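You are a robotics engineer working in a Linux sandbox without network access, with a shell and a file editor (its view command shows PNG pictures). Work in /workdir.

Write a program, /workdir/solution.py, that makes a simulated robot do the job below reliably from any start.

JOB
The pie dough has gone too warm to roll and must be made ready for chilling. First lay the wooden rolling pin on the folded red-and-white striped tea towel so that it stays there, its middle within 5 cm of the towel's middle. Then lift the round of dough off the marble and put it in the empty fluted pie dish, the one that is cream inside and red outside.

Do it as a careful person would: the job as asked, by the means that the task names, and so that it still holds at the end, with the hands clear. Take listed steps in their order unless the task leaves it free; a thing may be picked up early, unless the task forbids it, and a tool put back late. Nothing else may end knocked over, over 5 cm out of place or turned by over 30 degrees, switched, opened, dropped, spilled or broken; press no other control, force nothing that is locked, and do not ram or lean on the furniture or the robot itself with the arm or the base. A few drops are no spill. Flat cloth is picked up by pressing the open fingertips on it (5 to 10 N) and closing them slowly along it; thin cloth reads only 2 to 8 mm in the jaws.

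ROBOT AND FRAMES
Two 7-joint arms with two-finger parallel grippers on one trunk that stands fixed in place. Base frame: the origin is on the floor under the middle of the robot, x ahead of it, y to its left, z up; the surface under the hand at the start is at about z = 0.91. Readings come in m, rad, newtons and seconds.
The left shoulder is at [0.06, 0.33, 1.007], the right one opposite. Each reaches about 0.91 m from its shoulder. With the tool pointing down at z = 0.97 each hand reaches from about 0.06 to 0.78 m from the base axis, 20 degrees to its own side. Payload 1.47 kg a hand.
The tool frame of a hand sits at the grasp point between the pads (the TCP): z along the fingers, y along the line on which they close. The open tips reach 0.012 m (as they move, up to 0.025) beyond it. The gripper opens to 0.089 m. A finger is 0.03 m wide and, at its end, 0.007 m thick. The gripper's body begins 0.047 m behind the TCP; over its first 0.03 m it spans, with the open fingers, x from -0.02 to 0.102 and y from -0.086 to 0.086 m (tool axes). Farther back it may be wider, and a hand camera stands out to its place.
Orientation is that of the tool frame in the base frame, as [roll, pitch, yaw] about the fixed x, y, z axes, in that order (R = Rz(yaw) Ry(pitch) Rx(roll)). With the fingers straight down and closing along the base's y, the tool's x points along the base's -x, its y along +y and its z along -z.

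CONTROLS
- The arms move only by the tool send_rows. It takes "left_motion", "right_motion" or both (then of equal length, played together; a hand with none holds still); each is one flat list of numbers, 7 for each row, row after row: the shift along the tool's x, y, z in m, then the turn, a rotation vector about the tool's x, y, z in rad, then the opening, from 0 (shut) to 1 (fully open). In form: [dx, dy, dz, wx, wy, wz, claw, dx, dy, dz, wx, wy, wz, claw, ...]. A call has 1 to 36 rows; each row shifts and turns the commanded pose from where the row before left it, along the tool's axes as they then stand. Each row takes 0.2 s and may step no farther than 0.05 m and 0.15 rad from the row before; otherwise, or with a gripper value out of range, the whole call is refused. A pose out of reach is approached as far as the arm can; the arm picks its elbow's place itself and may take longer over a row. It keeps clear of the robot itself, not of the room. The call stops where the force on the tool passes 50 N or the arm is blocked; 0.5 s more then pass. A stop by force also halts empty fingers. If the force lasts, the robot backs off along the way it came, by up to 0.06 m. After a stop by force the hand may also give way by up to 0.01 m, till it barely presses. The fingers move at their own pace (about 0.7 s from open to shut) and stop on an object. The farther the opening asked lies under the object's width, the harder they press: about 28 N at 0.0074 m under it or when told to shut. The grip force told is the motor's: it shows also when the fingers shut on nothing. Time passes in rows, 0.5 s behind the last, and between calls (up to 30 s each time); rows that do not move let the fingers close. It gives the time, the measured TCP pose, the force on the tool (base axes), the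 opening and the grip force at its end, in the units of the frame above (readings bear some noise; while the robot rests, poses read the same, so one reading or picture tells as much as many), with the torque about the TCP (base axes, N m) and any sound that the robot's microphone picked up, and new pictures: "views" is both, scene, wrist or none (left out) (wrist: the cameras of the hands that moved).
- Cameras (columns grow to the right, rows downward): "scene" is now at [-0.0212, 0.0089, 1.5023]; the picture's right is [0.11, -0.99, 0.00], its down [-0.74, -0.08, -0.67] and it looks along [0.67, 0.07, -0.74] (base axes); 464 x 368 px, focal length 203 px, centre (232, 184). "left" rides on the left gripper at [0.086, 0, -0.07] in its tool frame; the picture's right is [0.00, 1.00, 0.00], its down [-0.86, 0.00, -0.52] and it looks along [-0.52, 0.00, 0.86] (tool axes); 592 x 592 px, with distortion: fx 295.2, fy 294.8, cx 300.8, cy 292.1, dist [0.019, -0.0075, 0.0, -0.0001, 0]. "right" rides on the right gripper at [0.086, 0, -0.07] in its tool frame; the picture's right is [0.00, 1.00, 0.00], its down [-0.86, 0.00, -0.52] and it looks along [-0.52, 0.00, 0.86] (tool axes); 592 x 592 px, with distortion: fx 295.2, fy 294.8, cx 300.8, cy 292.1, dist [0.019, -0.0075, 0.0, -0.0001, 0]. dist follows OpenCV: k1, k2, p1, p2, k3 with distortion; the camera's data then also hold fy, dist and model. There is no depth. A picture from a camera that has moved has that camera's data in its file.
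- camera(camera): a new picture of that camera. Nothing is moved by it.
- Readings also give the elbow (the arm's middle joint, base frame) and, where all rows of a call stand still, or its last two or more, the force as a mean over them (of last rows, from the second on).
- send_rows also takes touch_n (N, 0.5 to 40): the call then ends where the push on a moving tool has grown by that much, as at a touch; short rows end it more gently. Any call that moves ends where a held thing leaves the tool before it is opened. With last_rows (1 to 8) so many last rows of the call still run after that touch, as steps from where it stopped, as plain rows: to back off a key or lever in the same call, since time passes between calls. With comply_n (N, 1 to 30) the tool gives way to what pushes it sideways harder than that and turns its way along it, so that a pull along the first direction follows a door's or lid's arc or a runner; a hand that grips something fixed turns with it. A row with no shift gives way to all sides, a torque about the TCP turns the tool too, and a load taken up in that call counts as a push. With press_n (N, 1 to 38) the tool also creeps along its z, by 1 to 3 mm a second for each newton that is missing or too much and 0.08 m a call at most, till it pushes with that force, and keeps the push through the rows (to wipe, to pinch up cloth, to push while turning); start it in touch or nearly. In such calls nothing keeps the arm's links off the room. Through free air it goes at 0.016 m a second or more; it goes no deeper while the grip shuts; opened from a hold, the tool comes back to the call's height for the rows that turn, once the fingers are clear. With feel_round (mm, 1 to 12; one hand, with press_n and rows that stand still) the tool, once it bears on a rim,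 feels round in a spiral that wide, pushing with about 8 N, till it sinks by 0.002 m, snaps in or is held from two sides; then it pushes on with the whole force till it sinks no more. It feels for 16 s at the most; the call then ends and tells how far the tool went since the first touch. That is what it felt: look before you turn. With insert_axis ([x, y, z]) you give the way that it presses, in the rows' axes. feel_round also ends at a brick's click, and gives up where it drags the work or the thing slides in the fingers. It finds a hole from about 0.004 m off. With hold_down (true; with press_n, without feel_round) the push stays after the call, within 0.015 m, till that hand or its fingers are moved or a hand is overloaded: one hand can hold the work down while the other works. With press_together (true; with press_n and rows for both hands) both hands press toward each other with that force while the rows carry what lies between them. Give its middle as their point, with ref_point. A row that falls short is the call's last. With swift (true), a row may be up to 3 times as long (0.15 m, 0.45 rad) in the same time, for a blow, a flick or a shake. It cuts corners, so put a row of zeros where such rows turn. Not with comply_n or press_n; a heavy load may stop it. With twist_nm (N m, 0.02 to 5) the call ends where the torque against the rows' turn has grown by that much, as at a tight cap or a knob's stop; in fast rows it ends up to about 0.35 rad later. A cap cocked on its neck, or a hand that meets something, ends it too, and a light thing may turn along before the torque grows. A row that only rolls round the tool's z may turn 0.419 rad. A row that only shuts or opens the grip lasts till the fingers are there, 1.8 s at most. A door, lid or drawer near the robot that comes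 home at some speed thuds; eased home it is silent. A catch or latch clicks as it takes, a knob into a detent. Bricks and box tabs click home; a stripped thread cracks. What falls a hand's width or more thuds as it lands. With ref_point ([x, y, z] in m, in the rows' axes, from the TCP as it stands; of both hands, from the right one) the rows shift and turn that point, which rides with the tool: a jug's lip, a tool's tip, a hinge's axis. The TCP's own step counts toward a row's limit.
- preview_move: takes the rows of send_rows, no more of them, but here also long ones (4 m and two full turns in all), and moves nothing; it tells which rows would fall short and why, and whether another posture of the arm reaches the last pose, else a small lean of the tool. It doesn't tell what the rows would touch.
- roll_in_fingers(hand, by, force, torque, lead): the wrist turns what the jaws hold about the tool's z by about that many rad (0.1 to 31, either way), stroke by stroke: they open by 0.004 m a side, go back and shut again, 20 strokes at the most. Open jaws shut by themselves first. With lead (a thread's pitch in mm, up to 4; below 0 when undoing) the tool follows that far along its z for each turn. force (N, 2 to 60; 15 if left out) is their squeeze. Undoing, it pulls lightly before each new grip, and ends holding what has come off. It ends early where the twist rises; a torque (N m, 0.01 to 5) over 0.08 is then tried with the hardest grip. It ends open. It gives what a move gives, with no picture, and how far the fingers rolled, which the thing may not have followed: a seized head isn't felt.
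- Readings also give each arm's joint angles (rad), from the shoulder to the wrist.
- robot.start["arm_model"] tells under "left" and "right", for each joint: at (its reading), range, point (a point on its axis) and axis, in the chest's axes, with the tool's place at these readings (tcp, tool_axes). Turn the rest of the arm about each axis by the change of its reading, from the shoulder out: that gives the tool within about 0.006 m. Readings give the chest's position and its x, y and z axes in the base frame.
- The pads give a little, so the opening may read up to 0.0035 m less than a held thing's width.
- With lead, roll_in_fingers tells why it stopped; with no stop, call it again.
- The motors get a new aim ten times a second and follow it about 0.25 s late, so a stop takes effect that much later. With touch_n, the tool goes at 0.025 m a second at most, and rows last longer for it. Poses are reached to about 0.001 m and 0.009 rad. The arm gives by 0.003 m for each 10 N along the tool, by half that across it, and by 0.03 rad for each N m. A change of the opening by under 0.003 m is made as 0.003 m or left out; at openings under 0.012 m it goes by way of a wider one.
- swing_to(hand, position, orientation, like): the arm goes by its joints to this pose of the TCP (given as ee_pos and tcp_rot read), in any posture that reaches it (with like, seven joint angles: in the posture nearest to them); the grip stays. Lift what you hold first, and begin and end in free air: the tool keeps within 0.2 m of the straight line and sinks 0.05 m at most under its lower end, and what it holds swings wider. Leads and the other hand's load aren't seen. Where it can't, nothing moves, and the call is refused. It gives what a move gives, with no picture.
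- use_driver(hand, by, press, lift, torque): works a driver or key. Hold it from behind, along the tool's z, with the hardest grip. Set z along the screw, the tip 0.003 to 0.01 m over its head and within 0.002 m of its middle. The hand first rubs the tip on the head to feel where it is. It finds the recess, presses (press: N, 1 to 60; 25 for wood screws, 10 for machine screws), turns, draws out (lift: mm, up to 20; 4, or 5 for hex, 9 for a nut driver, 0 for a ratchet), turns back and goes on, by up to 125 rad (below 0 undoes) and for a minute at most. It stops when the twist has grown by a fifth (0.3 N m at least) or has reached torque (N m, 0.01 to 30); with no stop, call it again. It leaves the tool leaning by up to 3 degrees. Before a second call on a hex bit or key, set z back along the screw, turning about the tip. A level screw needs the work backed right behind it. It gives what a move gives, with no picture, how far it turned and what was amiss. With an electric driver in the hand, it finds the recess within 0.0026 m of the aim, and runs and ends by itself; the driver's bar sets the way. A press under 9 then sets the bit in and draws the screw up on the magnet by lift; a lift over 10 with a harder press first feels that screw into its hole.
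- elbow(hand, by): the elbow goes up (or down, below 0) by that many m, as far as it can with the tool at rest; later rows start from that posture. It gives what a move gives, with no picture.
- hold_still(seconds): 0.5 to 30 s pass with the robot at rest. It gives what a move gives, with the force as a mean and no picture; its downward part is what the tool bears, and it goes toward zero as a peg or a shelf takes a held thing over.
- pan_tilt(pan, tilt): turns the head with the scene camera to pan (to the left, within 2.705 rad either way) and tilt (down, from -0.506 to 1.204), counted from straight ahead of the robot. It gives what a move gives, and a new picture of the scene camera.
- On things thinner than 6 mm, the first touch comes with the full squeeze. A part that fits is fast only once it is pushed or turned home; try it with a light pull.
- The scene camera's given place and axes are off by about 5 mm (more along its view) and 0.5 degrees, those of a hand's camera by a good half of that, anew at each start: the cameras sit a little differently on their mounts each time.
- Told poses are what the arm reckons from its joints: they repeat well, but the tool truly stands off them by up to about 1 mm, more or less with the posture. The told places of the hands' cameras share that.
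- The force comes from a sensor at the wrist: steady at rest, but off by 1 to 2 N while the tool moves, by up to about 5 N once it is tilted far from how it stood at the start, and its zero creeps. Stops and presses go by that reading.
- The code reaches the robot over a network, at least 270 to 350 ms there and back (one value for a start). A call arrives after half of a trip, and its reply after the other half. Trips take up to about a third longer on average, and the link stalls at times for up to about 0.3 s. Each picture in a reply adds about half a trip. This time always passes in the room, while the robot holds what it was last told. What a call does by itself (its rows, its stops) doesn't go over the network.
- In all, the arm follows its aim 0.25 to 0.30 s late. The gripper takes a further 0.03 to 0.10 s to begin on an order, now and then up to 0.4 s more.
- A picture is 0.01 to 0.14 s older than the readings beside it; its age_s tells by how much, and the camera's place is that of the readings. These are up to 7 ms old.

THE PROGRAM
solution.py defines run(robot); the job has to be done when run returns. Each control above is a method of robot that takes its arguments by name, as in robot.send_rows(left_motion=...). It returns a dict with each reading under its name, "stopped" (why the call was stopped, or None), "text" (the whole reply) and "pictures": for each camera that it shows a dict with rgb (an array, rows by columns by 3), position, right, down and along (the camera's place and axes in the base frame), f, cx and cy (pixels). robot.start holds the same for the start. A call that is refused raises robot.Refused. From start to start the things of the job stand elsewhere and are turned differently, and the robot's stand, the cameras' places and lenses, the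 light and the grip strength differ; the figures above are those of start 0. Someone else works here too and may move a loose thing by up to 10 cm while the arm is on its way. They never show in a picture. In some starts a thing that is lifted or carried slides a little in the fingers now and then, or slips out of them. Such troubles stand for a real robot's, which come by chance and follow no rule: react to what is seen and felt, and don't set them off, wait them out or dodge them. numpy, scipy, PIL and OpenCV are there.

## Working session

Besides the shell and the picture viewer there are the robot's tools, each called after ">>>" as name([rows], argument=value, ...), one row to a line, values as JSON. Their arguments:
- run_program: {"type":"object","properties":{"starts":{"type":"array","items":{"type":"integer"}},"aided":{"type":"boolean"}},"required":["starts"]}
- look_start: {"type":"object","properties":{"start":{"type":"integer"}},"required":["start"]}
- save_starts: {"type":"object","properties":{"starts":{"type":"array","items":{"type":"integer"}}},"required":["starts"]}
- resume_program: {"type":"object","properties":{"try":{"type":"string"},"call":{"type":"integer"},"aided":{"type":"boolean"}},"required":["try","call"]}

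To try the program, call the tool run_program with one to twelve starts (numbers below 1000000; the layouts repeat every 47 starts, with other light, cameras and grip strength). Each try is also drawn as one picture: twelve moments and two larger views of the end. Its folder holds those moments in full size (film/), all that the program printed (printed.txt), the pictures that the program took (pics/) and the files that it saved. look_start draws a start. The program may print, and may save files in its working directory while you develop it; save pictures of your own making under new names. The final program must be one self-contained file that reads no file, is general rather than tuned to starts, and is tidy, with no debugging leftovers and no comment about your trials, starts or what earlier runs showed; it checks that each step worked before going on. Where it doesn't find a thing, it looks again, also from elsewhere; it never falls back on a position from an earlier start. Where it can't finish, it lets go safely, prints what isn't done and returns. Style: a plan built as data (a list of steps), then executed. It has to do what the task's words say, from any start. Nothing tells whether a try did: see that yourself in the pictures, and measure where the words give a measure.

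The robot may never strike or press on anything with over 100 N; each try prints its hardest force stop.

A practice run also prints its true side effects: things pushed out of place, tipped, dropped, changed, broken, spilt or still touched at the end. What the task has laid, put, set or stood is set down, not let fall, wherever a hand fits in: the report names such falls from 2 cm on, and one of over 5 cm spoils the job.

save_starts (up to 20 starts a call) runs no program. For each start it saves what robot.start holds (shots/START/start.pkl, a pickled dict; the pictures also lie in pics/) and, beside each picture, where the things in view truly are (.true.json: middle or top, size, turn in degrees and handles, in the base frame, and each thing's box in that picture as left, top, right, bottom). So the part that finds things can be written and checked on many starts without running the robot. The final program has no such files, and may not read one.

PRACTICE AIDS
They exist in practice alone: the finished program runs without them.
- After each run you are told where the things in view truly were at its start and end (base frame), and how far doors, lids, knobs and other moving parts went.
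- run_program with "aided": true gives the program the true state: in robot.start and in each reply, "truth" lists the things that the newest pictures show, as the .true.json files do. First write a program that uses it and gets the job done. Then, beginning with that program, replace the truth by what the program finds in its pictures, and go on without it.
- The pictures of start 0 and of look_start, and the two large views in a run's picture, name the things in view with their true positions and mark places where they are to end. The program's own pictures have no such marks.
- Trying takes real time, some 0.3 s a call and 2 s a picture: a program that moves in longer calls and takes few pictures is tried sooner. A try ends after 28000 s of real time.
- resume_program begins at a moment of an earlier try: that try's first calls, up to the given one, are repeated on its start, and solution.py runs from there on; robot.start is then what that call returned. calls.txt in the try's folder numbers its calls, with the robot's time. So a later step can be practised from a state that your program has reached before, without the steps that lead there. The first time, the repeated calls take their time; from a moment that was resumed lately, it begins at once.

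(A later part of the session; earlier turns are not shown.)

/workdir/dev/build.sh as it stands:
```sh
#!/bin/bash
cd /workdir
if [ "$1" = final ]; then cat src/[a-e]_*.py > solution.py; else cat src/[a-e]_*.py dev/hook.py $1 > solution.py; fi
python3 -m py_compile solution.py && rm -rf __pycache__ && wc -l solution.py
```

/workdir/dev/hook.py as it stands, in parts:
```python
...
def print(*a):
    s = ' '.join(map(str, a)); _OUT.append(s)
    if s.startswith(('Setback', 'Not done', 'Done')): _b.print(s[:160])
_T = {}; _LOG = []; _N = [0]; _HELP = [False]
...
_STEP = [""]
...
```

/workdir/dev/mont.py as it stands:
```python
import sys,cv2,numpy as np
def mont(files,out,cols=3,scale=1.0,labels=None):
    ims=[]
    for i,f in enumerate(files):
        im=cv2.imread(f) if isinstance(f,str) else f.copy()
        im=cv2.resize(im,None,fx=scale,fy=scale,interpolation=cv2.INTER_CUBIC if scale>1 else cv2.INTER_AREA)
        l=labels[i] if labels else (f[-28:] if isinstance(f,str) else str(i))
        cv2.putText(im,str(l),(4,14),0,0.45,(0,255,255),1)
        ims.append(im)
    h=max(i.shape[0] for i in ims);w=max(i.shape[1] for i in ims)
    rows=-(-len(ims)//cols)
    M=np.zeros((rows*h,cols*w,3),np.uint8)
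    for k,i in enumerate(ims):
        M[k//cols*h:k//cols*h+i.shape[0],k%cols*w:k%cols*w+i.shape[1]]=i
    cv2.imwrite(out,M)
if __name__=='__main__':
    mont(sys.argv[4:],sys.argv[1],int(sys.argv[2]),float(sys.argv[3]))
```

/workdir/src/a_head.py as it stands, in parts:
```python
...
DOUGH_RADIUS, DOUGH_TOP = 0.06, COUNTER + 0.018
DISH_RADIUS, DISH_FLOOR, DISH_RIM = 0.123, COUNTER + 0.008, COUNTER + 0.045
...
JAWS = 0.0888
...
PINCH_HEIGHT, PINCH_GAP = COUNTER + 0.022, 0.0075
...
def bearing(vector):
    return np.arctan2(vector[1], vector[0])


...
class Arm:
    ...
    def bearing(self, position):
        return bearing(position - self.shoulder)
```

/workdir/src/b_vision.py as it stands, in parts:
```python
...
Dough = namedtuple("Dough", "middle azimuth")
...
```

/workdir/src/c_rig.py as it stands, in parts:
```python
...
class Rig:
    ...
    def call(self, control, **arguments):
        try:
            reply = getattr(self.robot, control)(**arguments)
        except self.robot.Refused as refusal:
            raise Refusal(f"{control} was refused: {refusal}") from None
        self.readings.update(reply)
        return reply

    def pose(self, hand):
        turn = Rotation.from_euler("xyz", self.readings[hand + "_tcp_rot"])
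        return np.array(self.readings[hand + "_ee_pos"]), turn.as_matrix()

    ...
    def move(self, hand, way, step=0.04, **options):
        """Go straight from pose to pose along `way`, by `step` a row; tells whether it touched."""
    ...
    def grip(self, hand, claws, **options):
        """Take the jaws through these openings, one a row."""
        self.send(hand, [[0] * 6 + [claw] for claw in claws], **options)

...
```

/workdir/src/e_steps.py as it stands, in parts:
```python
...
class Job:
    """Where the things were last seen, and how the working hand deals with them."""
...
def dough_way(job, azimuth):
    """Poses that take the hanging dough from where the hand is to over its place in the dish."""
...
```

>>> run_program(starts=[20,23,15,25,26,27], aided=true)

```text
start 20: the program ran to its end; ended at 148 s after 68 calls; force stops 0; side effects: none; picture: runs/025_start20/film.png
truly, at the start (base frame, m): rolling pin middle [0.614, -0.081, 0.942], turned -92.0 degrees; folded tea towel middle [0.848, 0.032, 0.918], turned -42.0 degrees; pie dough middle [0.612, -0.029, 0.918]; pie dish middle [0.504, 0.409, 0.932], turned -176.0 degrees
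truly, at the end (base frame, m): rolling pin middle [0.849, 0.032, 0.947], turned -122.0 degrees; folded tea towel middle [0.848, 0.032, 0.918], turned -42.0 degrees; pie dough middle [0.529, 0.431, 0.941]; pie dish middle [0.499, 0.42, 0.932], turned -177.0 degrees; front left hob knob middle [0.488, -0.578, 0.924], turned to 0.0 degrees (shut 0.0, open 180.0); back left hob knob middle [0.488, -0.668, 0.924], turned to 0.0 degrees (shut 0.0, open 180.0); pastry strip middle [0.436, 0.746, 0.916]; pastry strip middle [0.483, 0.746, 0.916]; back right hob knob middle [0.488, -0.758, 0.924], turned to 0.0 degrees (shut 0.0, open 180.0); oven mode dial middle [0.324, -0.512, 0.817], turned to 0.0 degrees (shut 0.0, open 270.0); pastry strip middle [0.527, 0.749, 0.916]
truly, parts that move: front left hob knob turns from 0 (shut) to 180 (open) degrees: 0 at the start, 0 to 0 on the way, 0 at the end; oven mode dial turns from 0 (shut) to 270 (open) degrees: 0 at the start, 0 to 0 on the way, 0 at the end; back left hob knob turns from 0 (shut) to 180 (open) degrees: 0 at the start, 0 to 0 on the way, 0 at the end; back right hob knob turns from 0 (shut) to 180 (open) degrees: 0 at the start, 0 to 0 on the way, 0 at the end; baking unit top drawer slides from 0 (shut) to 420 (open) mm: 0 at the start, 0 to 0 on the way, 0 at the end
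Setback while trying to put the dough in the pie dish: INJECTED dough drop at 0.129 from the dish.
Done.

start 23: the program ran to its end; ended at 137 s after 62 calls; force stops 0; side effects: none; picture: runs/025_start23/film.png
truly, at the start (base frame, m): rolling pin middle [0.664, -0.131, 0.942], turned -92.0 degrees; folded tea towel middle [0.882, -0.086, 0.918], turned 96.0 degrees; pie dough middle [0.662, -0.079, 0.918]; pie dish middle [0.501, 0.287, 0.932], turned 94.0 degrees
truly, at the end (base frame, m): rolling pin middle [0.884, -0.084, 0.947], turned -126.0 degrees; folded tea towel middle [0.883, -0.086, 0.918], turned 96.0 degrees; pie dough middle [0.46, 0.27, 0.935]; pie dish middle [0.501, 0.287, 0.932], turned 94.0 degrees; pastry strip middle [0.486, 0.696, 0.916]; front left hob knob middle [0.538, -0.628, 0.924], turned to 0.0 degrees (shut 0.0, open 180.0); pastry strip middle [0.533, 0.696, 0.916]; back left hob knob middle [0.538, -0.718, 0.924], turned to 0.0 degrees (shut 0.0, open 180.0); oven mode dial middle [0.374, -0.562, 0.817], turned to 0.0 degrees (shut 0.0, open 270.0)
truly, parts that move: front left hob knob turns from 0 (shut) to 180 (open) degrees: 0 at the start, 0 to 0 on the way, 0 at the end; oven mode dial turns from 0 (shut) to 270 (open) degrees: 0 at the start, 0 to 0 on the way, 0 at the end; back left hob knob turns from 0 (shut) to 180 (open) degrees: 0 at the start, 0 to 0 on the way, 0 at the end; baking unit top drawer slides from 0 (shut) to 420 (open) mm: 0 at the start, 0 to 0 on the way, 0 at the end; baking unit middle drawer slides from 0 (shut) to 420 (open) mm: 0 at the start, 0 to 0 on the way, 0 at the end
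Setback while trying to put the dough in the pie dish: stopped in row 9 (right hand): the held thing left the tool; the commanded pose is now the measured one.
Done.

start 15: the program ran to its end; ended at 143 s after 64 calls; force stops 0; side effects: none; picture: runs/025_start15/film.png
truly, at the start (base frame, m): rolling pin middle [0.564, -0.131, 0.942], turned -92.0 degrees; folded tea towel middle [0.819, -0.076, 0.918], turned 89.0 degrees; pie dough middle [0.562, -0.079, 0.918]; pie dish middle [0.485, 0.299, 0.932], turned -87.0 degrees
truly, at the end (base frame, m): rolling pin middle [0.818, -0.075, 0.947], turned -106.0 degrees; folded tea towel middle [0.819, -0.076, 0.918], turned 90.0 degrees; pie dough middle [0.493, 0.298, 0.934]; pie dish middle [0.485, 0.299, 0.932], turned -87.0 degrees; front left hob knob middle [0.438, -0.628, 0.924], turned to 0.0 degrees (shut 0.0, open 180.0); pastry strip middle [0.386, 0.696, 0.916]; pastry strip middle [0.433, 0.696, 0.916]; back left hob knob middle [0.438, -0.718, 0.924], turned to 0.0 degrees (shut 0.0, open 180.0); pastry strip middle [0.477, 0.699, 0.916]; pastry strip middle [0.526, 0.696, 0.916]; oven mode dial middle [0.274, -0.562, 0.817], turned to 0.0 degrees (shut 0.0, open 270.0); back right hob knob middle [0.438, -0.808, 0.924], turned to 0.0 degrees (shut 0.0, open 180.0); baking sheet middle [0.55, 0.698, 0.919], turned 0.0 degrees
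truly, parts that move: front left hob knob turns from 0 (shut) to 180 (open) degrees: 0 at the start, 0 to 0 on the way, 0 at the end; oven mode dial turns from 0 (shut) to 270 (open) degrees: 0 at the start, 0 to 0 on the way, 0 at the end; back left hob knob turns from 0 (shut) to 180 (open) degrees: 0 at the start, 0 to 0 on the way, 0 at the end; back right hob knob turns from 0 (shut) to 180 (open) degrees: 0 at the start, 0 to 0 on the way, 0 at the end; baking unit top drawer slides from 0 (shut) to 420 (open) mm: 0 at the start, 0 to 0 on the way, 0 at the end
Setback while trying to put the dough in the pie dish: INJECTED dough drop at 0.111 from the dish.
Done.

start 25: the program ran to its end; ended at 133 s after 62 calls; force stops 0; side effects: none; picture: runs/025_start25/film.png
truly, at the start (base frame, m): rolling pin middle [0.614, -0.081, 0.942], turned -91.0 degrees; folded tea towel middle [0.904, -0.199, 0.918], turned -63.0 degrees; pie dough middle [0.612, -0.029, 0.918]; pie dish middle [0.45, 0.353, 0.932], turned 4.0 degrees; front left hob knob middle [0.488, -0.578, 0.924], turned to 0.0 degrees (shut 0.0, open 180.0)
truly, at the end (base frame, m): rolling pin middle [0.905, -0.199, 0.947], turned -161.0 degrees; folded tea towel middle [0.904, -0.2, 0.918], turned -63.0 degrees; pie dough middle [0.47, 0.361, 0.94]; pie dish middle [0.45, 0.353, 0.932], turned 4.0 degrees; front left hob knob middle [0.488, -0.578, 0.924], turned to 0.0 degrees (shut 0.0, open 180.0); back left hob knob middle [0.488, -0.668, 0.924], turned to 0.0 degrees (shut 0.0, open 180.0); pastry strip middle [0.436, 0.746, 0.916]; pastry strip middle [0.483, 0.746, 0.916]; back right hob knob middle [0.488, -0.758, 0.924], turned to 0.0 degrees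 (shut 0.0, open 180.0); oven mode dial middle [0.324, -0.512, 0.817], turned to 0.0 degrees (shut 0.0, open 270.0)
truly, parts that move: front left hob knob turns from 0 (shut) to 180 (open) degrees: 0 at the start, 0 to 0 on the way, 0 at the end; back left hob knob turns from 0 (shut) to 180 (open) degrees: 0 at the start, 0 to 0 on the way, 0 at the end; back right hob knob turns from 0 (shut) to 180 (open) degrees: 0 at the start, 0 to 0 on the way, 0 at the end; oven mode dial turns from 0 (shut) to 270 (open) degrees: 0 at the start, 0 to 0 on the way, 0 at the end; baking unit top drawer slides from 0 (shut) to 420 (open) mm: 0 at the start, 0 to 0 on the way, 0 at the end
Setback while trying to put the dough in the pie dish: INJECTED dough drop at 0.148 from the dish.
Done.

start 26: the program ran to its end; ended at 245 s after 102 calls; force stops 0; side effects: none; picture: runs/025_start26/film.png
truly, at the start (base frame, m): rolling pin middle [0.514, -0.231, 0.942], turned -92.0 degrees; folded tea towel middle [0.821, -0.105, 0.918], turned -118.0 degrees; pie dough middle [0.512, -0.179, 0.918]; pie dish middle [0.346, 0.244, 0.932], turned 175.0 degrees; flour bowl middle [0.68, 0.23, 0.944], turned -90.0 degrees
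truly, at the end (base frame, m): rolling pin middle [0.817, -0.101, 0.947], turned -56.0 degrees; folded tea towel middle [0.821, -0.105, 0.918], turned -118.0 degrees; pie dough middle [0.394, 0.102, 0.938]; pie dish middle [0.346, 0.245, 0.932], turned 175.0 degrees; pastry strip middle [0.336, 0.596, 0.916]; pastry strip middle [0.383, 0.596, 0.916]; pastry strip middle [0.427, 0.599, 0.916]; pastry strip middle [0.476, 0.596, 0.916]; front left hob knob middle [0.388, -0.728, 0.924], turned to 0.0 degrees (shut 0.0, open 180.0); baking sheet middle [0.5, 0.598, 0.919], turned 0.0 degrees; pastry strip middle [0.524, 0.593, 0.916]; back left hob knob middle [0.388, -0.818, 0.924], turned to 0.0 degrees (shut 0.0, open 180.0); pastry strip middle [0.576, 0.602, 0.916]
truly, parts that move: front left hob knob turns from 0 (shut) to 180 (open) degrees: 0 at the start, 0 to 0 on the way, 0 at the end; baking unit top drawer slides from 0 (shut) to 420 (open) mm: 0 at the start, 0 to 0 on the way, 0 at the end; baking unit middle drawer slides from 0 (shut) to 420 (open) mm: 0 at the start, 0 to 0 on the way, 0 at the end; back left hob knob turns from 0 (shut) to 180 (open) degrees: 0 at the start, 0 to 0 on the way, 0 at the end
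Setback while trying to put the dough in the pie dish: INJECTED dough drop at 0.149 from the dish.
Setback while trying to put the dough in the pie dish: the dish is not where it was.
Setback while trying to put the dough in the pie dish: stopped in row 12 (right hand): the held thing left the tool; the commanded pose is now the measured one.
Setback while trying to put the dough in the pie dish: stopped in row 12 (right hand): the held thing left the tool; the commanded pose is now the measured one.
Not done: put the dough in the pie dish; make sure that the pin has stayed on the towel.

start 27: the program ran to its end; ended at 179 s after 86 calls; force stops 0; side effects: none; picture: runs/025_start27/film.png
truly, at the start (base frame, m): rolling pin middle [0.564, -0.081, 0.942], turned -92.0 degrees; folded tea towel middle [0.822, -0.085, 0.918], turned 18.0 degrees; pie dough middle [0.562, -0.029, 0.918]; pie dish middle [0.501, 0.32, 0.932], turned -85.0 degrees
truly, at the end (base frame, m): rolling pin middle [0.817, -0.085, 0.947], turned -121.0 degrees; folded tea towel middle [0.822, -0.085, 0.918], turned 18.0 degrees; pie dough middle [0.52, 0.187, 0.944]; pie dish middle [0.501, 0.32, 0.932], turned -85.0 degrees; front left hob knob middle [0.438, -0.578, 0.924], turned to 0.0 degrees (shut 0.0, open 180.0); back left hob knob middle [0.438, -0.668, 0.924], turned to 0.0 degrees (shut 0.0, open 180.0); pastry strip middle [0.386, 0.746, 0.916]; pastry strip middle [0.433, 0.746, 0.916]; back right hob knob middle [0.438, -0.758, 0.924], turned to 0.0 degrees (shut 0.0, open 180.0); pastry strip middle [0.477, 0.749, 0.916]; oven mode dial middle [0.274, -0.512, 0.817], turned to 0.0 degrees (shut 0.0, open 270.0); pastry strip middle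 [0.526, 0.746, 0.916]
truly, parts that move: front left hob knob turns from 0 (shut) to 180 (open) degrees: 0 at the start, 0 to 0 on the way, 0 at the end; oven mode dial turns from 0 (shut) to 270 (open) degrees: 0 at the start, 0 to 0 on the way, 0 at the end; back left hob knob turns from 0 (shut) to 180 (open) degrees: 0 at the start, 0 to 0 on the way, 0 at the end; baking unit top drawer slides from 0 (shut) to 420 (open) mm: 0 at the start, 0 to 0 on the way, 0 at the end; back right hob knob turns from 0 (shut) to 180 (open) degrees: 0 at the start, 0 to 0 on the way, 0 at the end
Setback while trying to put the dough in the pie dish: INJECTED dough drop at 0.138 from the dish.
Setback while trying to put the dough in the pie dish: stopped in row 10 (left hand): the held thing left the tool; the commanded pose is now the measured one.
Setback while trying to put the dough in the pie dish: stopped in row 17 (left hand): the held thing left the tool; the commanded pose is now the measured one.
Setback while trying to put the dough in the pie dish: stopped in row 9 (left hand): the held thing left the tool; the commanded pose is now the measured one.
Not done: put the dough in the pie dish; make sure that the pin has stayed on the towel.
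```

```bash
cd /workdir && cat > dev/d.sh <<'E'
#!/bin/bash
# short dough log of a run
sed -n '/^size_up_dough/,$p' /workdir/runs/$1/debug.txt | grep -v ' swing \|^survey\|^size_up_dish\|^pin_is' | sed -E 's/pin \[.*\| towel \[[^]]*\] \| //; s/ e1\.[0-9]+ q\[[^]]*\]//; s/while trying to put the dough in the pie dish//' | cut -c1-150
E
chmod +x dev/d.sh; for s in 23 27 26; do echo == $s; dev/d.sh 025_start$s; done
```

```text
== 23
size_up_dough@31 [0.1s] dough [-2  0] az93 ([0.662, -0.08, 0.918] top 0.927) | dish [-5 -3] | lead 0.03
   32 t 65.2 send_ r p[ 0.66  -0.082  1.028] F[-0.3  0.   0. ] w0.0888 g0.0 
   34 t 70.7 send_ r p[ 0.661 -0.08   0.935] F[-0.1  0.1  3.8] w0.0888 g1.1 
reach_for_dough@34 [0.1s] dough [-2  0] az93 ([0.662, -0.08, 0.918] top 0.927) | dish [-5 -3] | pitch 0
   35 t 80.7 send_ r p[ 0.662 -0.08   0.941] F[0.3 0.7 7. ] w0.0116 g13.1 
pinch_dough@35 [0.1s] dough [-3 -1] az93 ([0.663, -0.079, 0.92] top 0.948) | dish [-5 -3] | pitch 0
   36 t 83.3 send_ r p[0.576 0.101 1.037] F[ 0.   0.  -0.1] w0.0068 g0.0 stopped in row 9 (right hand): the held thing left the tool; the commanded po
Setback : stopped in row 9 (right hand): the held thing left the tool; the commanded pose is now the measured one.
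   37 t 86.9 send_ r p[0.576 0.1   1.038] F[ 0.  -0.2 -0.2] w0.0888 g0.1 
   38 t 88.5 send_ r p[0.551 0.076 1.096] F[ 0.  -0.1  0.2] w0.0888 g0.1 
dough_is_in_dish@41 [0.0s] dough [ 4 -5] az85 ([0.594, 0.116, 0.92] top 0.953) | dish [7 8] | pitch 16
size_up_dough@45 [0.1s] dough [-6 -3] az91 ([0.594, 0.116, 0.92] top 0.953) | dish [-5 -3] | pitch 16
   46 t101.2 send_ l p[0.588 0.113 1.028] F[-0.2  0.   0.1] w0.0888 g0.1 
   48 t106.7 send_ l p[0.589 0.113 0.932] F[-0.5 -0.3  1.1] w0.0888 g0.1 
reach_for_dough@48 [0.1s] dough [-6 -3] az91 ([0.594, 0.116, 0.92] top 0.953) | dish [-5 -3] | pitch 0
   49 t113.8 send_ l p[0.592 0.114 0.937] F[2.1 1.8 8. ] w0.0116 g14.6 
pinch_dough@49 [0.0s] dough [-6 -1] az91 ([0.594, 0.114, 0.922] top 0.959) | dish [-5 -3] | pitch 0
   50 t116.2 send_ l p[0.494 0.283 1.041] F[-0.6 -0.3 -2.2] w0.0104 g11.0 
carry_dough@51 [0.1s] dough [  93 -168] az91 ([0.495, 0.281, 1.016] top 1.064) | dish [-5 -3] | pitch 0
   52 t118.5 send_ l p[0.497 0.283 0.959] F[-0.5 -0.1 -0.3] w0.0100 g9.6 
   53 t121.3 send_ l p[0.497 0.284 0.959] F[-0.2 -0.1 -0.3] w0.0884 g0.1 
   54 t123.1 send_ l p[0.497 0.283 1.08 ] F[-0.3  0.  -1.2] w0.0884 g0.2 
set_dough_down@54 [0.0s] dough [30 12] az91 ([0.466, 0.272, 0.952] top 1.071) | dish [-5 -3] | pitch 0
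dough_is_in_dish@56 [0.1s] dough [-9 -5] az82 ([0.462, 0.27, 0.937] top 1.052) | dish [-6 -4] | pitch 0
Done.
== 27
size_up_dough@30 [0.1s] dough [-2  1] az92 ([0.562, -0.029, 0.918] top 0.927) | dish [-2  3] | lead 0.03
   31 t 63.2 send_ l p[ 0.559 -0.03   1.028] F[-0.2  0.2  0.1] w0.0889 g0.1 
   33 t 68.8 send_ l p[ 0.56  -0.028  0.934] F[-0.4  0.3  4.1] w0.0889 g0.3 
reach_for_dough@33 [0.1s] dough [-2  2] az92 ([0.562, -0.03, 0.918] top 0.927) | dish [-2  3] | pitch 0
   34 t 75.1 send_ l p[ 0.561 -0.029  0.941] F[ 0.3 -0.1  7.7] w0.0099 g25.8 
pinch_dough@34 [0.1s] dough [-2  2] az92 ([0.562, -0.03, 0.92] top 0.946) | dish [-2  3] | pitch 0
   35 t 77.8 send_ l p[0.522 0.187 1.04 ] F[-0.3  0.  -2. ] w0.0088 g11.0 
   36 t 79.1 send_ l p[0.522 0.187 1.04 ] F[-0.2  0.1 -0.1] w0.0268 g0.0 
Setback : INJECTED dough drop at 0.138 from the dish.
   37 t 82.0 send_ l p[0.522 0.187 1.04 ] F[-0.1  0.2  0. ] w0.0889 g0.0 
   38 t 83.5 send_ l p[0.523 0.188 1.1  ] F[-0.2  0.1  0. ] w0.0889 g0.0 
dough_is_in_dish@43 [0.1s] dough [-2  0] az87 ([0.522, 0.187, 0.946] top 0.993) | dish [-2  3] | pitch 0
size_up_dough@47 [0.1s] dough [-2  5] az89 ([0.522, 0.187, 0.946] top 0.993) | dish [-2  3] | pitch 0
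   48 t 99.8 send_ l p[0.52  0.192 1.029] F[-0.2 -0.1  0.1] w0.0889 g0.0 
   50 t104.4 send_ l p[0.52  0.192 0.967] F[-0.4  0.   1. ] w0.0889 g0.2 stopped in row 16 (left hand): the force on the tool changed by as much as wa
reach_for_dough@50 [0.1s] dough [-2  5] az89 ([0.522, 0.187, 0.946] top 0.992) | dish [-2  3] | pitch 0
   51 t107.7 send_ l p[0.52  0.192 0.972] F[-0.2  0.2  0.1] w0.0764 g0.5 stopped in row 10 (left hand): the held thing left the tool; the commanded po
pinch_dough@51 [0.0s] dough [-2  5] az89 ([0.522, 0.187, 0.945] top 0.992) | dish [-2  3] | pitch 0
Setback : stopped in row 10 (left hand): the held thing left the tool; the commanded pose is now the measured one.
   52 t109.6 send_ l p[0.52  0.192 0.972] F[-0.3  0.2  0. ] w0.0868 g0.0 
   53 t111.3 send_ l p[0.52  0.192 1.079] F[-0.3  0.1 -0.1] w0.0868 g0.0 
dough_is_in_dish@59 [0.0s] dough [ -7 -39] az172 ([0.522, 0.187, 0.945] top 0.991) | dish [-3  2] | pitch 0
size_up_dough@63 [0.1s] dough [-2  1] az91 ([0.522, 0.187, 0.945] top 0.991) | dish [-1  2] | pitch 0
   64 t132.0 send_ l p[0.52  0.19  1.028] F[-0.3  0.3  0.3] w0.0868 g0.1 
   66 t136.6 send_ l p[0.521 0.188 0.968] F[ 0.4 -0.1  2.1] w0.0868 g0.5 stopped in row 16 (left hand): the force on the tool changed by as much as wa
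reach_for_dough@66 [0.1s] dough [-2  1] az91 ([0.522, 0.187, 0.945] top 0.991) | dish [-1  2] | pitch 0
   67 t142.2 send_ l p[0.52  0.187 0.978] F[-0.3 -0.1  2. ] w0.0515 g0.5 stopped in row 17 (left hand): the held thing left the tool; the commanded po
pinch_dough@67 [0.0s] dough [0 1] az91 ([0.52, 0.187, 0.944] top 0.991) | dish [-1  2] | pitch 0
Setback : stopped in row 17 (left hand): the held thing left the tool; the commanded pose is now the measured one.
   68 t144.3 send_ l p[0.52  0.187 0.978] F[-0.1  0.3  0.1] w0.0889 g0.1 
   69 t146.0 send_ l p[0.52  0.188 1.08 ] F[-0.2  0.1  0.1] w0.0884 g0.0 
dough_is_in_dish@75 [0.0s] dough [ -5 -37] az173 ([0.52, 0.187, 0.944] top 0.991) | dish [-3  2] | pitch 0
size_up_dough@79 [0.1s] dough [-3  1] az91 ([0.52, 0.187, 0.944] top 0.991) | dish [-2  3] | pitch 0
   80 t164.9 send_ l p[0.518 0.188 1.029] F[-0.2  0.2  0.3] w0.0889 g0.1 
   82 t169.4 send_ l p[0.518 0.188 0.967] F[0.3 0.2 1.2] w0.0889 g0.4 stopped in row 16 (left hand): the force on the tool changed by as much as was a
reach_for_dough@82 [0.1s] dough [-3  1] az91 ([0.52, 0.187, 0.944] top 0.991) | dish [-2  3] | pitch 0
   83 t172.4 send_ l p[0.518 0.188 0.971] F[-0.4  0.6  0.2] w0.0796 g0.1 stopped in row 9 (left hand): the held thing left the tool; the commanded pos
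pinch_dough@83 [0.0s] dough [-3  1] az91 ([0.52, 0.187, 0.944] top 0.991) | dish [-2  3] | pitch 0
Setback : stopped in row 9 (left hand): the held thing left the tool; the commanded pose is now the measured one.
   84 t174.3 send_ l p[0.518 0.188 0.971] F[-0.1  0.2 -0.2] w0.0889 g0.0 
   85 t176.0 send_ l p[0.518 0.188 1.08 ] F[-0.1  0.1 -0.1] w0.0889 g0.0 
Not done: put the dough in the pie dish; make sure that the pin has stayed on the towel.
== 26
size_up_dough@33 [0.1s] dough [-1  4] az92 ([0.512, -0.18, 0.918] top 0.930) | dish [-2  0] | lead 0.03
   34 t 76.5 send_ r p[ 0.511 -0.176  1.028] F[-0.4  0.1  0.1] w0.0888 g0.0 
   36 t 82.3 send_ r p[ 0.512 -0.176  0.934] F[-0.6 -0.1  3.7] w0.0888 g0.3 
reach_for_dough@36 [0.1s] dough [-1  4] az92 ([0.512, -0.18, 0.918] top 0.930) | dish [-2  0] | pitch 0
   37 t 92.0 send_ r p[ 0.513 -0.176  0.94 ] F[0.5 0.5 7.4] w0.0109 g12.6 
pinch_dough@37 [0.1s] dough [-3  4] az92 ([0.514, -0.18, 0.92] top 0.950) | dish [-2  0] | pitch 0
   38 t 95.1 send_ r p[0.398 0.105 1.04 ] F[-0.1 -0.3 -2. ] w0.0091 g8.8 
   39 t 96.4 send_ r p[0.398 0.105 1.04 ] F[-0.3  0.1 -0.3] w0.0264 g0.2 
Setback : INJECTED dough drop at 0.149 from the dish.
   40 t 99.3 send_ r p[0.398 0.105 1.04 ] F[ 0.  -0.1 -0.2] w0.0888 g0.0 
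   41 t100.8 send_ r p[0.398 0.105 1.1  ] F[-0.1  0.1 -0.2] w0.0888 g0.1 
dough_is_in_dish@44 [0.0s] dough [15 15] az74 ([0.397, 0.104, 0.944] top 0.990) | dish [ 2 14] | pitch 0
size_up_dough@49 [0.1s] dough [-7  7] az96 ([0.397, 0.104, 0.944] top 0.990) | dish [-1 -1] | pitch 0
   50 t118.5 send_ r p[0.389 0.111 1.028] F[-0.2 -0.2 -0.1] w0.0888 g0.0 
   52 t124.2 send_ r p[0.391 0.11  0.932] F[-0.2 -0.2  2.1] w0.0888 g0.1 
reach_for_dough@52 [0.1s] dough [-7  7] az96 ([0.397, 0.104, 0.941] top 0.979) | dish [-1 -1] | pitch 0
   53 t133.8 send_ r p[0.39  0.11  0.935] F[-1.4 -1.7  6.9] w0.0104 g12.1 
pinch_dough@53 [0.0s] dough [-3 10] az96 ([0.393, 0.101, 0.942] top 0.981) | dish [-1 -1] | pitch 0
   54 t136.5 send_ r p[0.344 0.242 1.041] F[-0.2  0.2 -2.3] w0.0091 g8.7 
carry_dough@55 [0.1s] dough [  44 -121] az96 ([0.346, 0.232, 1.046] top 1.088) | dish [-1 -2] | pitch 0
Setback : the dish is not where it was.
   56 t139.7 send_ r p[0.39  0.11  1.041] F[-0.4  0.  -1.8] w0.0088 g7.2 
   57 t146.0 send_ r p[0.391 0.111 0.938] F[ 0.1 -0.1  1. ] w0.0088 g6.8 
   58 t148.9 send_ r p[0.39  0.111 0.936] F[-0.2  0.3  0.2] w0.0888 g0.0 
   59 t151.7 send_ r p[0.39  0.111 1.08 ] F[-0.3  0.2  0.1] w0.0888 g0.1 
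dough_is_in_dish@69 [0.1s] dough [-1 -2] az105 ([0.394, 0.101, 0.94] top 0.983) | dish [-2  1] | pitch 0
size_up_dough@74 [0.1s] dough [-6  2] az107 ([0.394, 0.101, 0.94] top 0.983) | dish [-1  0] | pitch 0
   75 t181.5 send_ r p[0.388 0.103 1.029] F[0.  0.5 0.1] w0.0888 g0.0 
   77 t188.0 send_ r p[0.387 0.104 0.932] F[0.1 0.2 0.9] w0.0888 g0.1 
reach_for_dough@77 [0.1s] dough [-6  2] az107 ([0.394, 0.101, 0.939] top 0.978) | dish [-1  0] | pitch 0
   78 t191.8 send_ r p[0.388 0.105 0.929] F[0.2 0.3 0.4] w0.0675 g0.0 stopped in row 12 (right hand): the held thing left the tool; the commanded pose
pinch_dough@78 [0.0s] dough [-6  1] az107 ([0.394, 0.102, 0.938] top 0.974) | dish [-1  0] | pitch 0
Setback : stopped in row 12 (right hand): the held thing left the tool; the commanded pose is now the measured one.
   79 t193.9 send_ r p[0.388 0.105 0.93 ] F[-0.1  0.   0.1] w0.0888 g0.1 
   80 t196.0 send_ r p[0.388 0.104 1.081] F[ 0.   0.2 -0.1] w0.0888 g0.0 
dough_is_in_dish@90 [0.1s] dough [-1 -3] az105 ([0.394, 0.102, 0.938] top 0.974) | dish [-2  1] | pitch 0
size_up_dough@95 [0.1s] dough [-4  3] az106 ([0.394, 0.102, 0.938] top 0.974) | dish [-1  0] | pitch 0
   96 t225.7 send_ r p[0.39  0.105 1.028] F[-0.1  0.3 -0.2] w0.0888 g0.1 
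   98 t232.2 send_ r p[0.389 0.106 0.931] F[-0.2  0.2 -0.3] w0.0888 g0.0 
reach_for_dough@98 [0.1s] dough [-4  3] az106 ([0.394, 0.102, 0.938] top 0.974) | dish [-1  0] | pitch 0
   99 t236.3 send_ r p[0.389 0.107 0.929] F[0.  0.1 0. ] w0.0675 g0.1 stopped in row 12 (right hand): the held thing left the tool; the commanded pose
pinch_dough@99 [0.0s] dough [-4  3] az106 ([0.394, 0.102, 0.938] top 0.973) | dish [-1  0] | pitch 0
Setback : stopped in row 12 (right hand): the held thing left the tool; the commanded pose is now the measured one.
   100 t239.0 send_ r p[0.389 0.107 0.93 ] F[0.  0.1 0. ] w0.0883 g0.1 
   101 t241.2 send_ r p[0.388 0.107 1.079] F[-0.3  0.1 -0.1] w0.0883 g0.0 
Not done: put the dough in the pie dish; make sure that the pin has stayed on the towel.
```

```bash
cd /workdir/dev && python3 show.py 4 0.7 025_23@51 025_23@56 025_26@55 025_26@76 025_27@49 025_27@47; grep -n "" ../runs/025_start23/debug.txt | tail -12 | cut -c1-250
```

```text
55:   52 t118.5 send_ l p[0.497 0.283 0.959] F[-0.5 -0.1 -0.3] w0.0100 g9.6 e1.30 q[ 0.2 -0.1 -0.1  2.1 -0.   1.1 -1. ] 
56:   53 t121.3 send_ l p[0.497 0.284 0.959] F[-0.2 -0.1 -0.3] w0.0884 g0.1 e1.30 q[ 0.2 -0.1 -0.1  2.2 -0.   1.1 -1. ] 
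57:   54 t123.1 send_ l p[0.497 0.283 1.08 ] F[-0.3  0.  -1.2] w0.0884 g0.2 e1.30 q[ 0.2 -0.1 -0.1  1.9 -0.   1.4 -1. ] 
58:set_dough_down@54 [0.0s] pin [-3 -1  1] az53.7 r-0.0 (-126 z[0.925, 0.97]) | towel [-4 -1] | dough [30 12] az91 ([0.466, 0.272, 0.952] top 1.071) | dish [-5 -3] | pitch 0
59:   55 t125.3 swing l p[0.462 0.287 1.112] F[-0.6 -0.1 -0.4] w0.0888 g0.1 e1.27 q[ 0.1 -0.7  0.   2.4  0.   0.8  0. ] 
60:dough_is_in_dish@56 [0.1s] pin [-3 -1  1] az53.7 r-0.0 (-126 z[0.925, 0.97]) | towel [-4 -1] | dough [-9 -5] az82 ([0.462, 0.27, 0.937] top 1.052) | dish [-6 -4] | pitch 0
61:   57 t128.2 swing l p[0.3  0.55 1.25] F[-0.2  0.3 -0.1] w0.0888 g0.0 e1.30 q[-0.7 -0.3 -0.   1.5 -0.   1.9 -0.6] 
62:survey@59 [0.7s] pin [17 -1 -7] az52.0 r0.0 (-126 z[0.925, 0.97]) | towel [-14  -3] | dough [-7 -5] az82 ([0.46, 0.27, 0.935] top 1.046) | dish [-6 -4] | pitch 0
63:   60 t133.6 swing r p[ 0.763 -0.128  1.23 ] F[-1.1 -1.  -1. ] w0.0888 g0.1 e1.23 q[ 0.1  0.6  0.   0.9  0.6  1.1 -0.9] 
64:pin_is_laid@61 [0.7s] pin [-2 -1  1] az53.8 r-0.0 (-126 z[0.925, 0.97]) | towel [-3  0] | dough [-7 -5] az82 ([0.46, 0.27, 0.935] top 1.045) | dish [-6 -4] | pitch 0
65:   62 t136.9 swing r p[ 0.299 -0.551  1.251] F[ 0.2  0.3 -0.3] w0.0888 g0.0 e1.30 q[-0.7 -0.3 -0.   1.5 -0.   1.9 -0.6] 
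66:Done.
```

View /workdir/dev/m1.png

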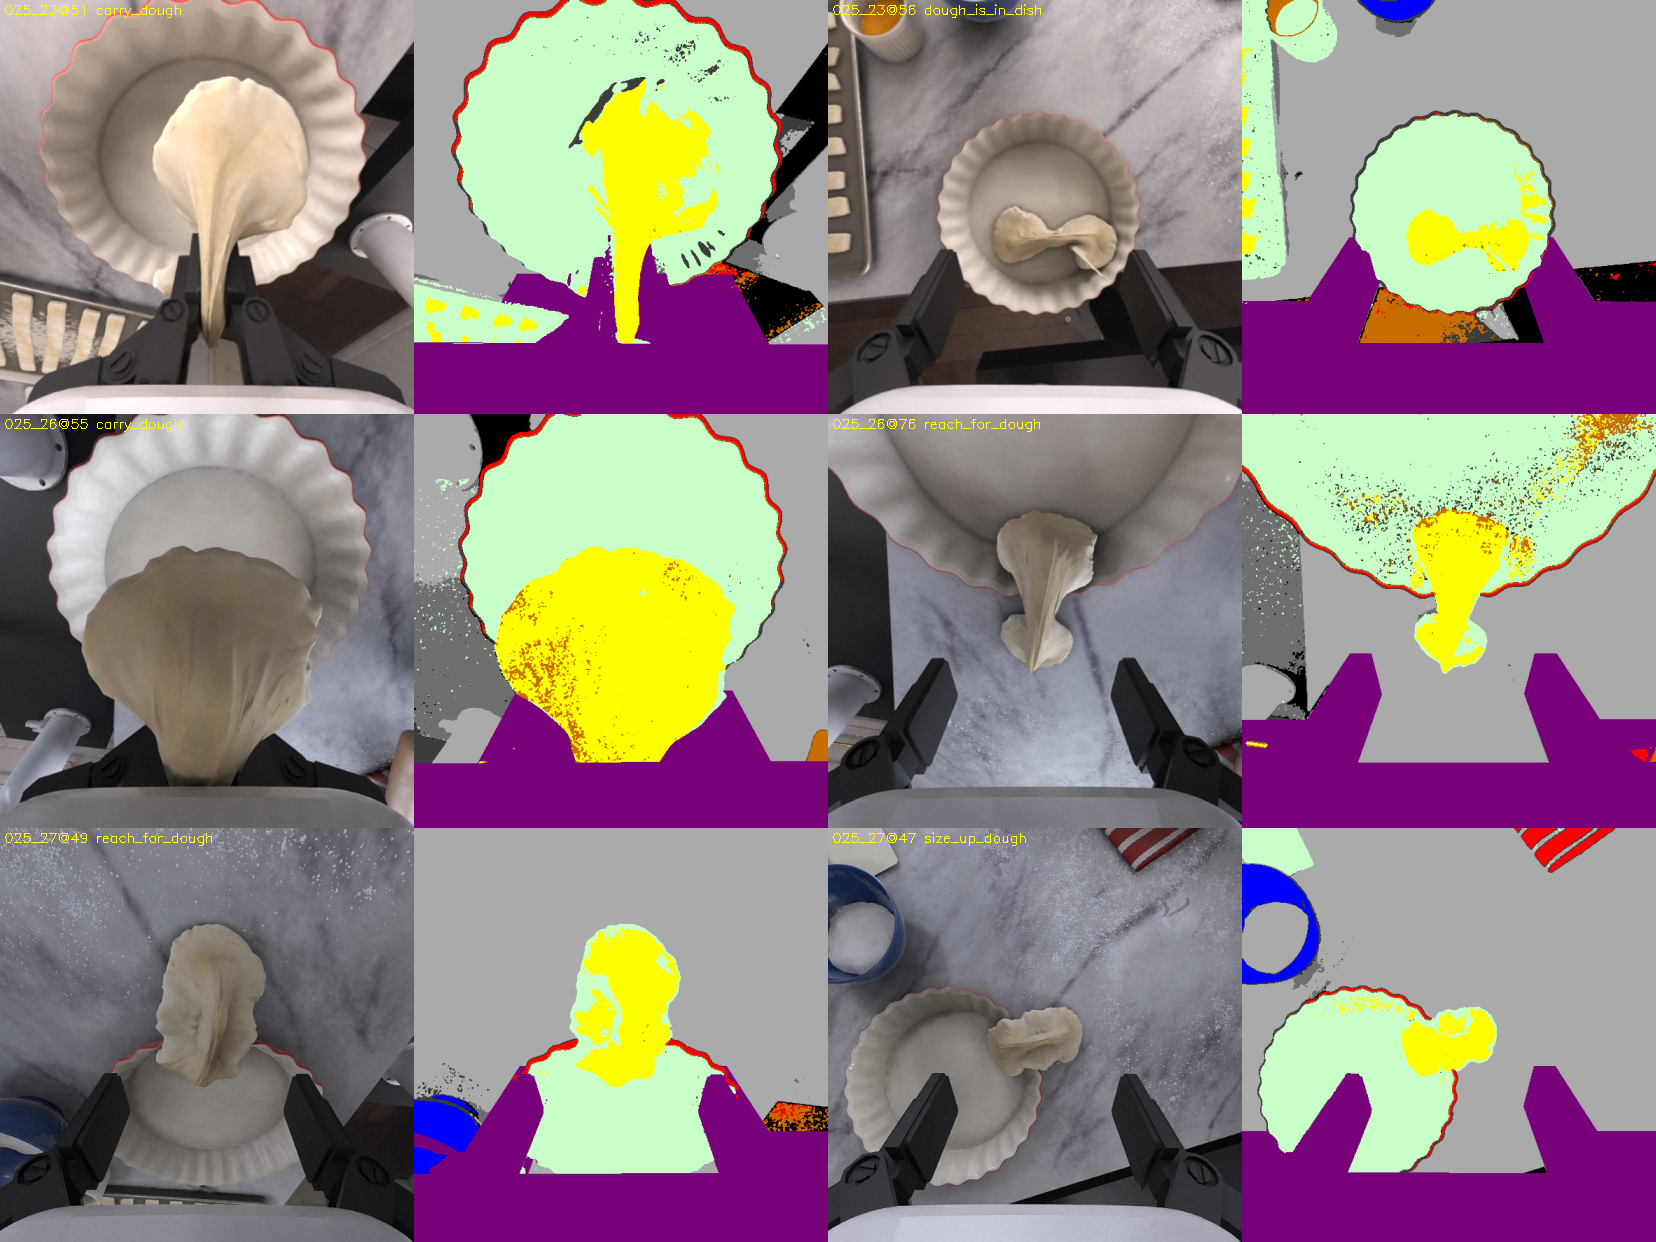

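View /workdir/runs/025_start23/film.png

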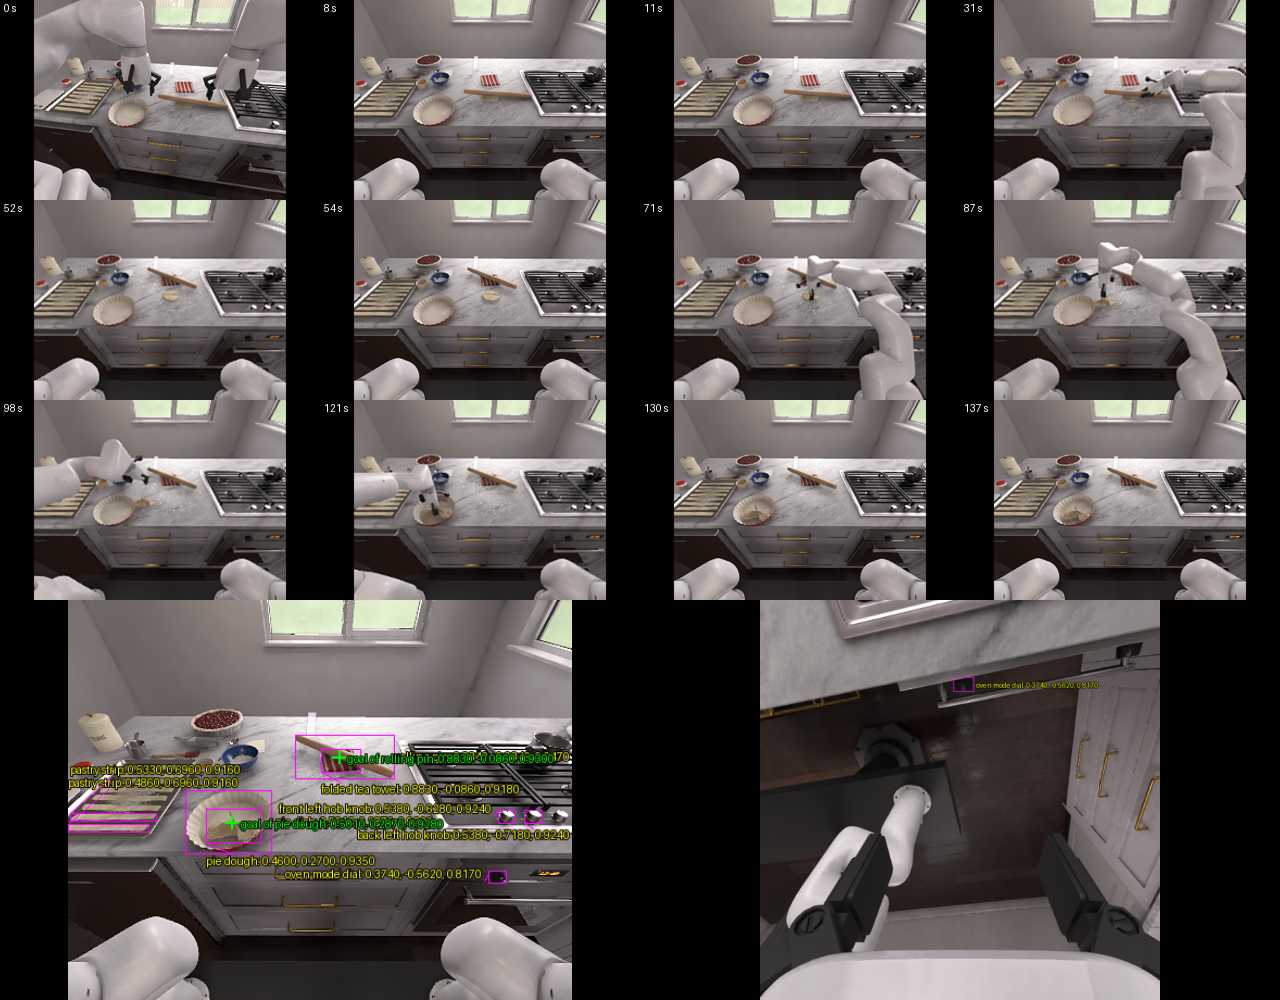

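```bash
cd /workdir && cat > dev/x5.py <<'E'

import json as _j
def _resume(robot, hand):
    robot.start.update(_MODEL) if "arm_model" not in robot.start else None
    job = Job(robot); job.hand = hand; job.rig.claws[hand] = PINCH_GAP / JAWS
    return job
def _run(robot):
    job = _resume(robot, "right"); rig = job.rig
    job.dish = np.array([0.496, 0.284, DISH_FLOOR]); job.pitch = 0.0
    job.dough = Dough(np.array([0.66, -0.08, DOUGH_TOP]), 1.57)
    _STEP[0] = "carry_dough"
    rig.grip("right", [0.0, 0.0])
    try:
        rig.move("right", dough_way(job, bearing(rig.pose("right")[1][:, 0])))
        rig.call("hold_still", seconds=3)
        rig.grip("right", [0.0])
    except Setback as s:
        print("Setback", s)
    _b.print("\n".join(_OUT))
E
cat dev/model.py dev/x5.py > dev/xx.py; dev/build.sh dev/xx.py; head -40 runs/025_start23/calls.txt | tail -8 | cut -c1-150
```

```text
1095 solution.py
33 65.5 s camera
34 70.7 s send_rows
35 80.7 s send_rows
36 83.3 s send_rows
37 86.9 s send_rows
38 88.5 s send_rows
39 91.6 s swing_to
40 92.9 s pan_tilt
```

>>> resume_program(try="025_start23", call=35, aided=true)

```text
start 23: the program ran to its end; ended at 92 s after 4 calls; force stops 0; side effects: dough is still touched; picture: runs/026_start23/film.png
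truly, at the start (base frame, m): rolling pin middle [0.664, -0.131, 0.942], turned -92.0 degrees; folded tea towel middle [0.882, -0.086, 0.918], turned 96.0 degrees; pie dough middle [0.662, -0.079, 0.918]; pie dish middle [0.501, 0.287, 0.932], turned 94.0 degrees
truly, at the end (base frame, m): rolling pin middle [0.884, -0.084, 0.947], turned -126.0 degrees; folded tea towel middle [0.883, -0.086, 0.918], turned 96.0 degrees; pie dough middle [0.474, 0.269, 0.974]; pie dish middle [0.501, 0.287, 0.932], turned 94.0 degrees; flour bowl middle [0.83, 0.33, 0.944], turned -90.0 degrees; baking unit top drawer middle [0.631, 0.04, 0.744], slid to 0.0 (shut 0.0, open 0.42); egg wash ramekin middle [0.79, 0.475, 0.933], turned -90.0 degrees; pastry strip middle [0.486, 0.696, 0.916]; pastry strip middle [0.533, 0.696, 0.916]
truly, parts that move: front left hob knob turns from 0 (shut) to 180 (open) degrees: 0 at the start, 0 to 0 on the way, 0 at the end; oven mode dial turns from 0 (shut) to 270 (open) degrees: 0 at the start, 0 to 0 on the way, 0 at the end; baking unit top drawer slides from 0 (shut) to 420 (open) mm: 0 at the start, 0 to 0 on the way, 0 at the end
    1 t 82.1 send_ r p[ 0.662 -0.08   0.941] F[0.1 0.2 7.3] w0.0064 g27.5 e1.20 q[ 0.2  0.7  0.3  1.2 -0.2  1.3 -1.1] 
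    2 t 86.3 send_ r p[0.473 0.25  1.04 ] F[-0.3  0.2 -2.2] w0.0004 g23.5 e1.18 q[ 0.7  0.8  0.4  0.8 -0.1  1.3 -0.5] 
    4 t 91.8 send_ r p[0.473 0.251 1.038] F[-0.2  0.1 -2.1] w0.0004 g23.6 e1.18 q[ 0.7  0.8  0.4  0.8 -0.1  1.3 -0.5]
```

```bash
cd /workdir && cat > dev/x5.py <<'E'

def _resume(robot, hand):
    robot.start.update(_MODEL) if "arm_model" not in robot.start else None
    job = Job(robot); job.hand = hand; job.rig.claws[hand] = PINCH_GAP / JAWS
    return job
def _run(robot):
    job = _resume(robot, "right"); rig = job.rig
    job.dish = np.array([0.496, 0.284, DISH_FLOOR]); job.pitch = 0.0
    job.dough = Dough(np.array([0.66, -0.08, DOUGH_TOP]), 1.57)
    _STEP[0] = "carry_dough"
    try:
        rig.call("camera", camera="right")
        for pose in dough_way(job, bearing(rig.pose("right")[1][:, 0])):
            rig.move("right", [pose], views="wrist"); print(_T["pie dough"]["centre"], _T["pie dough"]["foot_top_z"])
        rig.call("hold_still", seconds=3)
        rig.grip("right", [PINCH_GAP / JAWS], views="wrist"); print(_T["pie dough"]["centre"], _T["pie dough"]["foot_top_z"])
    except Setback as s:
        print("Setback", s)
    _b.print("\n".join(_OUT))
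E
cat dev/model.py dev/x5.py > dev/xx.py; dev/build.sh dev/xx.py
```

```text
1095 solution.py
```

>>> resume_program(try="025_start23", call=35, aided=true)

```text
start 23: the program crashed; ended at 82 s after 2 calls; force stops 0; side effects: dough is still touched; picture: runs/027_start23/film.png
truly, at the start (base frame, m): rolling pin middle [0.664, -0.131, 0.942], turned -92.0 degrees; folded tea towel middle [0.882, -0.086, 0.918], turned 96.0 degrees; pie dough middle [0.662, -0.079, 0.918]; pie dish middle [0.501, 0.287, 0.932], turned 94.0 degrees
truly, at the end (base frame, m): rolling pin middle [0.884, -0.084, 0.947], turned -126.0 degrees; folded tea towel middle [0.883, -0.086, 0.918], turned 96.0 degrees; pie dough middle [0.662, -0.08, 0.924]; pie dish middle [0.501, 0.287, 0.932], turned 94.0 degrees; baking unit top drawer middle [0.631, 0.04, 0.744], slid to 0.0 (shut 0.0, open 0.42); pastry strip middle [0.486, 0.696, 0.916]; pastry strip middle [0.533, 0.696, 0.916]; flour bowl middle [0.83, 0.33, 0.944], turned -90.0 degrees
truly, parts that move: baking unit top drawer slides from 0 (shut) to 420 (open) mm: 0 at the start, 0 to 0 on the way, 0 at the end
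Traceback (most recent call last):
  File "solution.py", line 1071, in run
    _run(robot)
    ~~~~^^^^^^^
  File "solution.py", line 1090, in _run
    rig.move("right", [pose], views="wrist"); print(_T["pie dough"]["centre"], _T["pie dough"]["foot_top_z"])
                                                                               ~~~~~~~~~~~~~~~^^^^^^^^^^^^^^
KeyError: 'foot_top_z'
```

```bash
cd /workdir && sed -i 's/"foot_top_z"/"top_z"/g' dev/x5.py; cat dev/model.py dev/x5.py > dev/xx.py; dev/build.sh dev/xx.py
```

```text
1095 solution.py
```

>>> resume_program(try="025_start23", call=35, aided=true)

```text
start 23: the program ran to its end; ended at 85 s after 4 calls; force stops 0; side effects: none; picture: runs/028_start23/film.png
truly, at the start (base frame, m): rolling pin middle [0.664, -0.131, 0.942], turned -92.0 degrees; folded tea towel middle [0.882, -0.086, 0.918], turned 96.0 degrees; pie dough middle [0.662, -0.079, 0.918]; pie dish middle [0.501, 0.287, 0.932], turned 94.0 degrees
truly, at the end (base frame, m): rolling pin middle [0.884, -0.084, 0.947], turned -126.0 degrees; folded tea towel middle [0.883, -0.086, 0.918], turned 96.0 degrees; pie dough middle [0.661, -0.062, 0.92]; pie dish middle [0.501, 0.287, 0.932], turned 94.0 degrees; baking unit top drawer middle [0.631, 0.04, 0.744], slid to 0.0 (shut 0.0, open 0.42); pastry strip middle [0.486, 0.696, 0.916]; pastry strip middle [0.533, 0.696, 0.916]; flour bowl middle [0.83, 0.33, 0.944], turned -90.0 degrees
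truly, parts that move: baking unit top drawer slides from 0 (shut) to 420 (open) mm: 0 at the start, 0 to 0 on the way, 0 at the end
Setback stopped in row 1 (right hand): the held thing left the tool; the commanded pose is now the measured one
    2 t 82.2 send_ r p[ 0.66  -0.08   0.948] F[ 0.3  0.  -1.4] w0.0104 g10.8 e1.20 q[ 0.2  0.7  0.3  1.1 -0.2  1.3 -1.1] 
[0.661, -0.08, 0.923] 0.958
    3 t 83.3 send_ r p[ 0.662 -0.08   0.985] F[ 0.  -0.1 -1.5] w0.0120 g0.2 e1.20 q[ 0.2  0.7  0.3  1.  -0.2  1.4 -1.1] 
[0.661, -0.066, 0.934] 0.971
    4 t 84.3 send_ r p[ 0.658 -0.072  0.993] F[0.  0.5 0.3] w0.0068 g0.0 e1.20 q[ 0.3  0.7  0.3  1.  -0.2  1.5 -1.1] stopped in row 1 (right hand): the held thing left the tool; the commanded pose is now the
Setback stopped in row 1 (right hand): the held thing left the tool; the commanded pose is now the measured one
```

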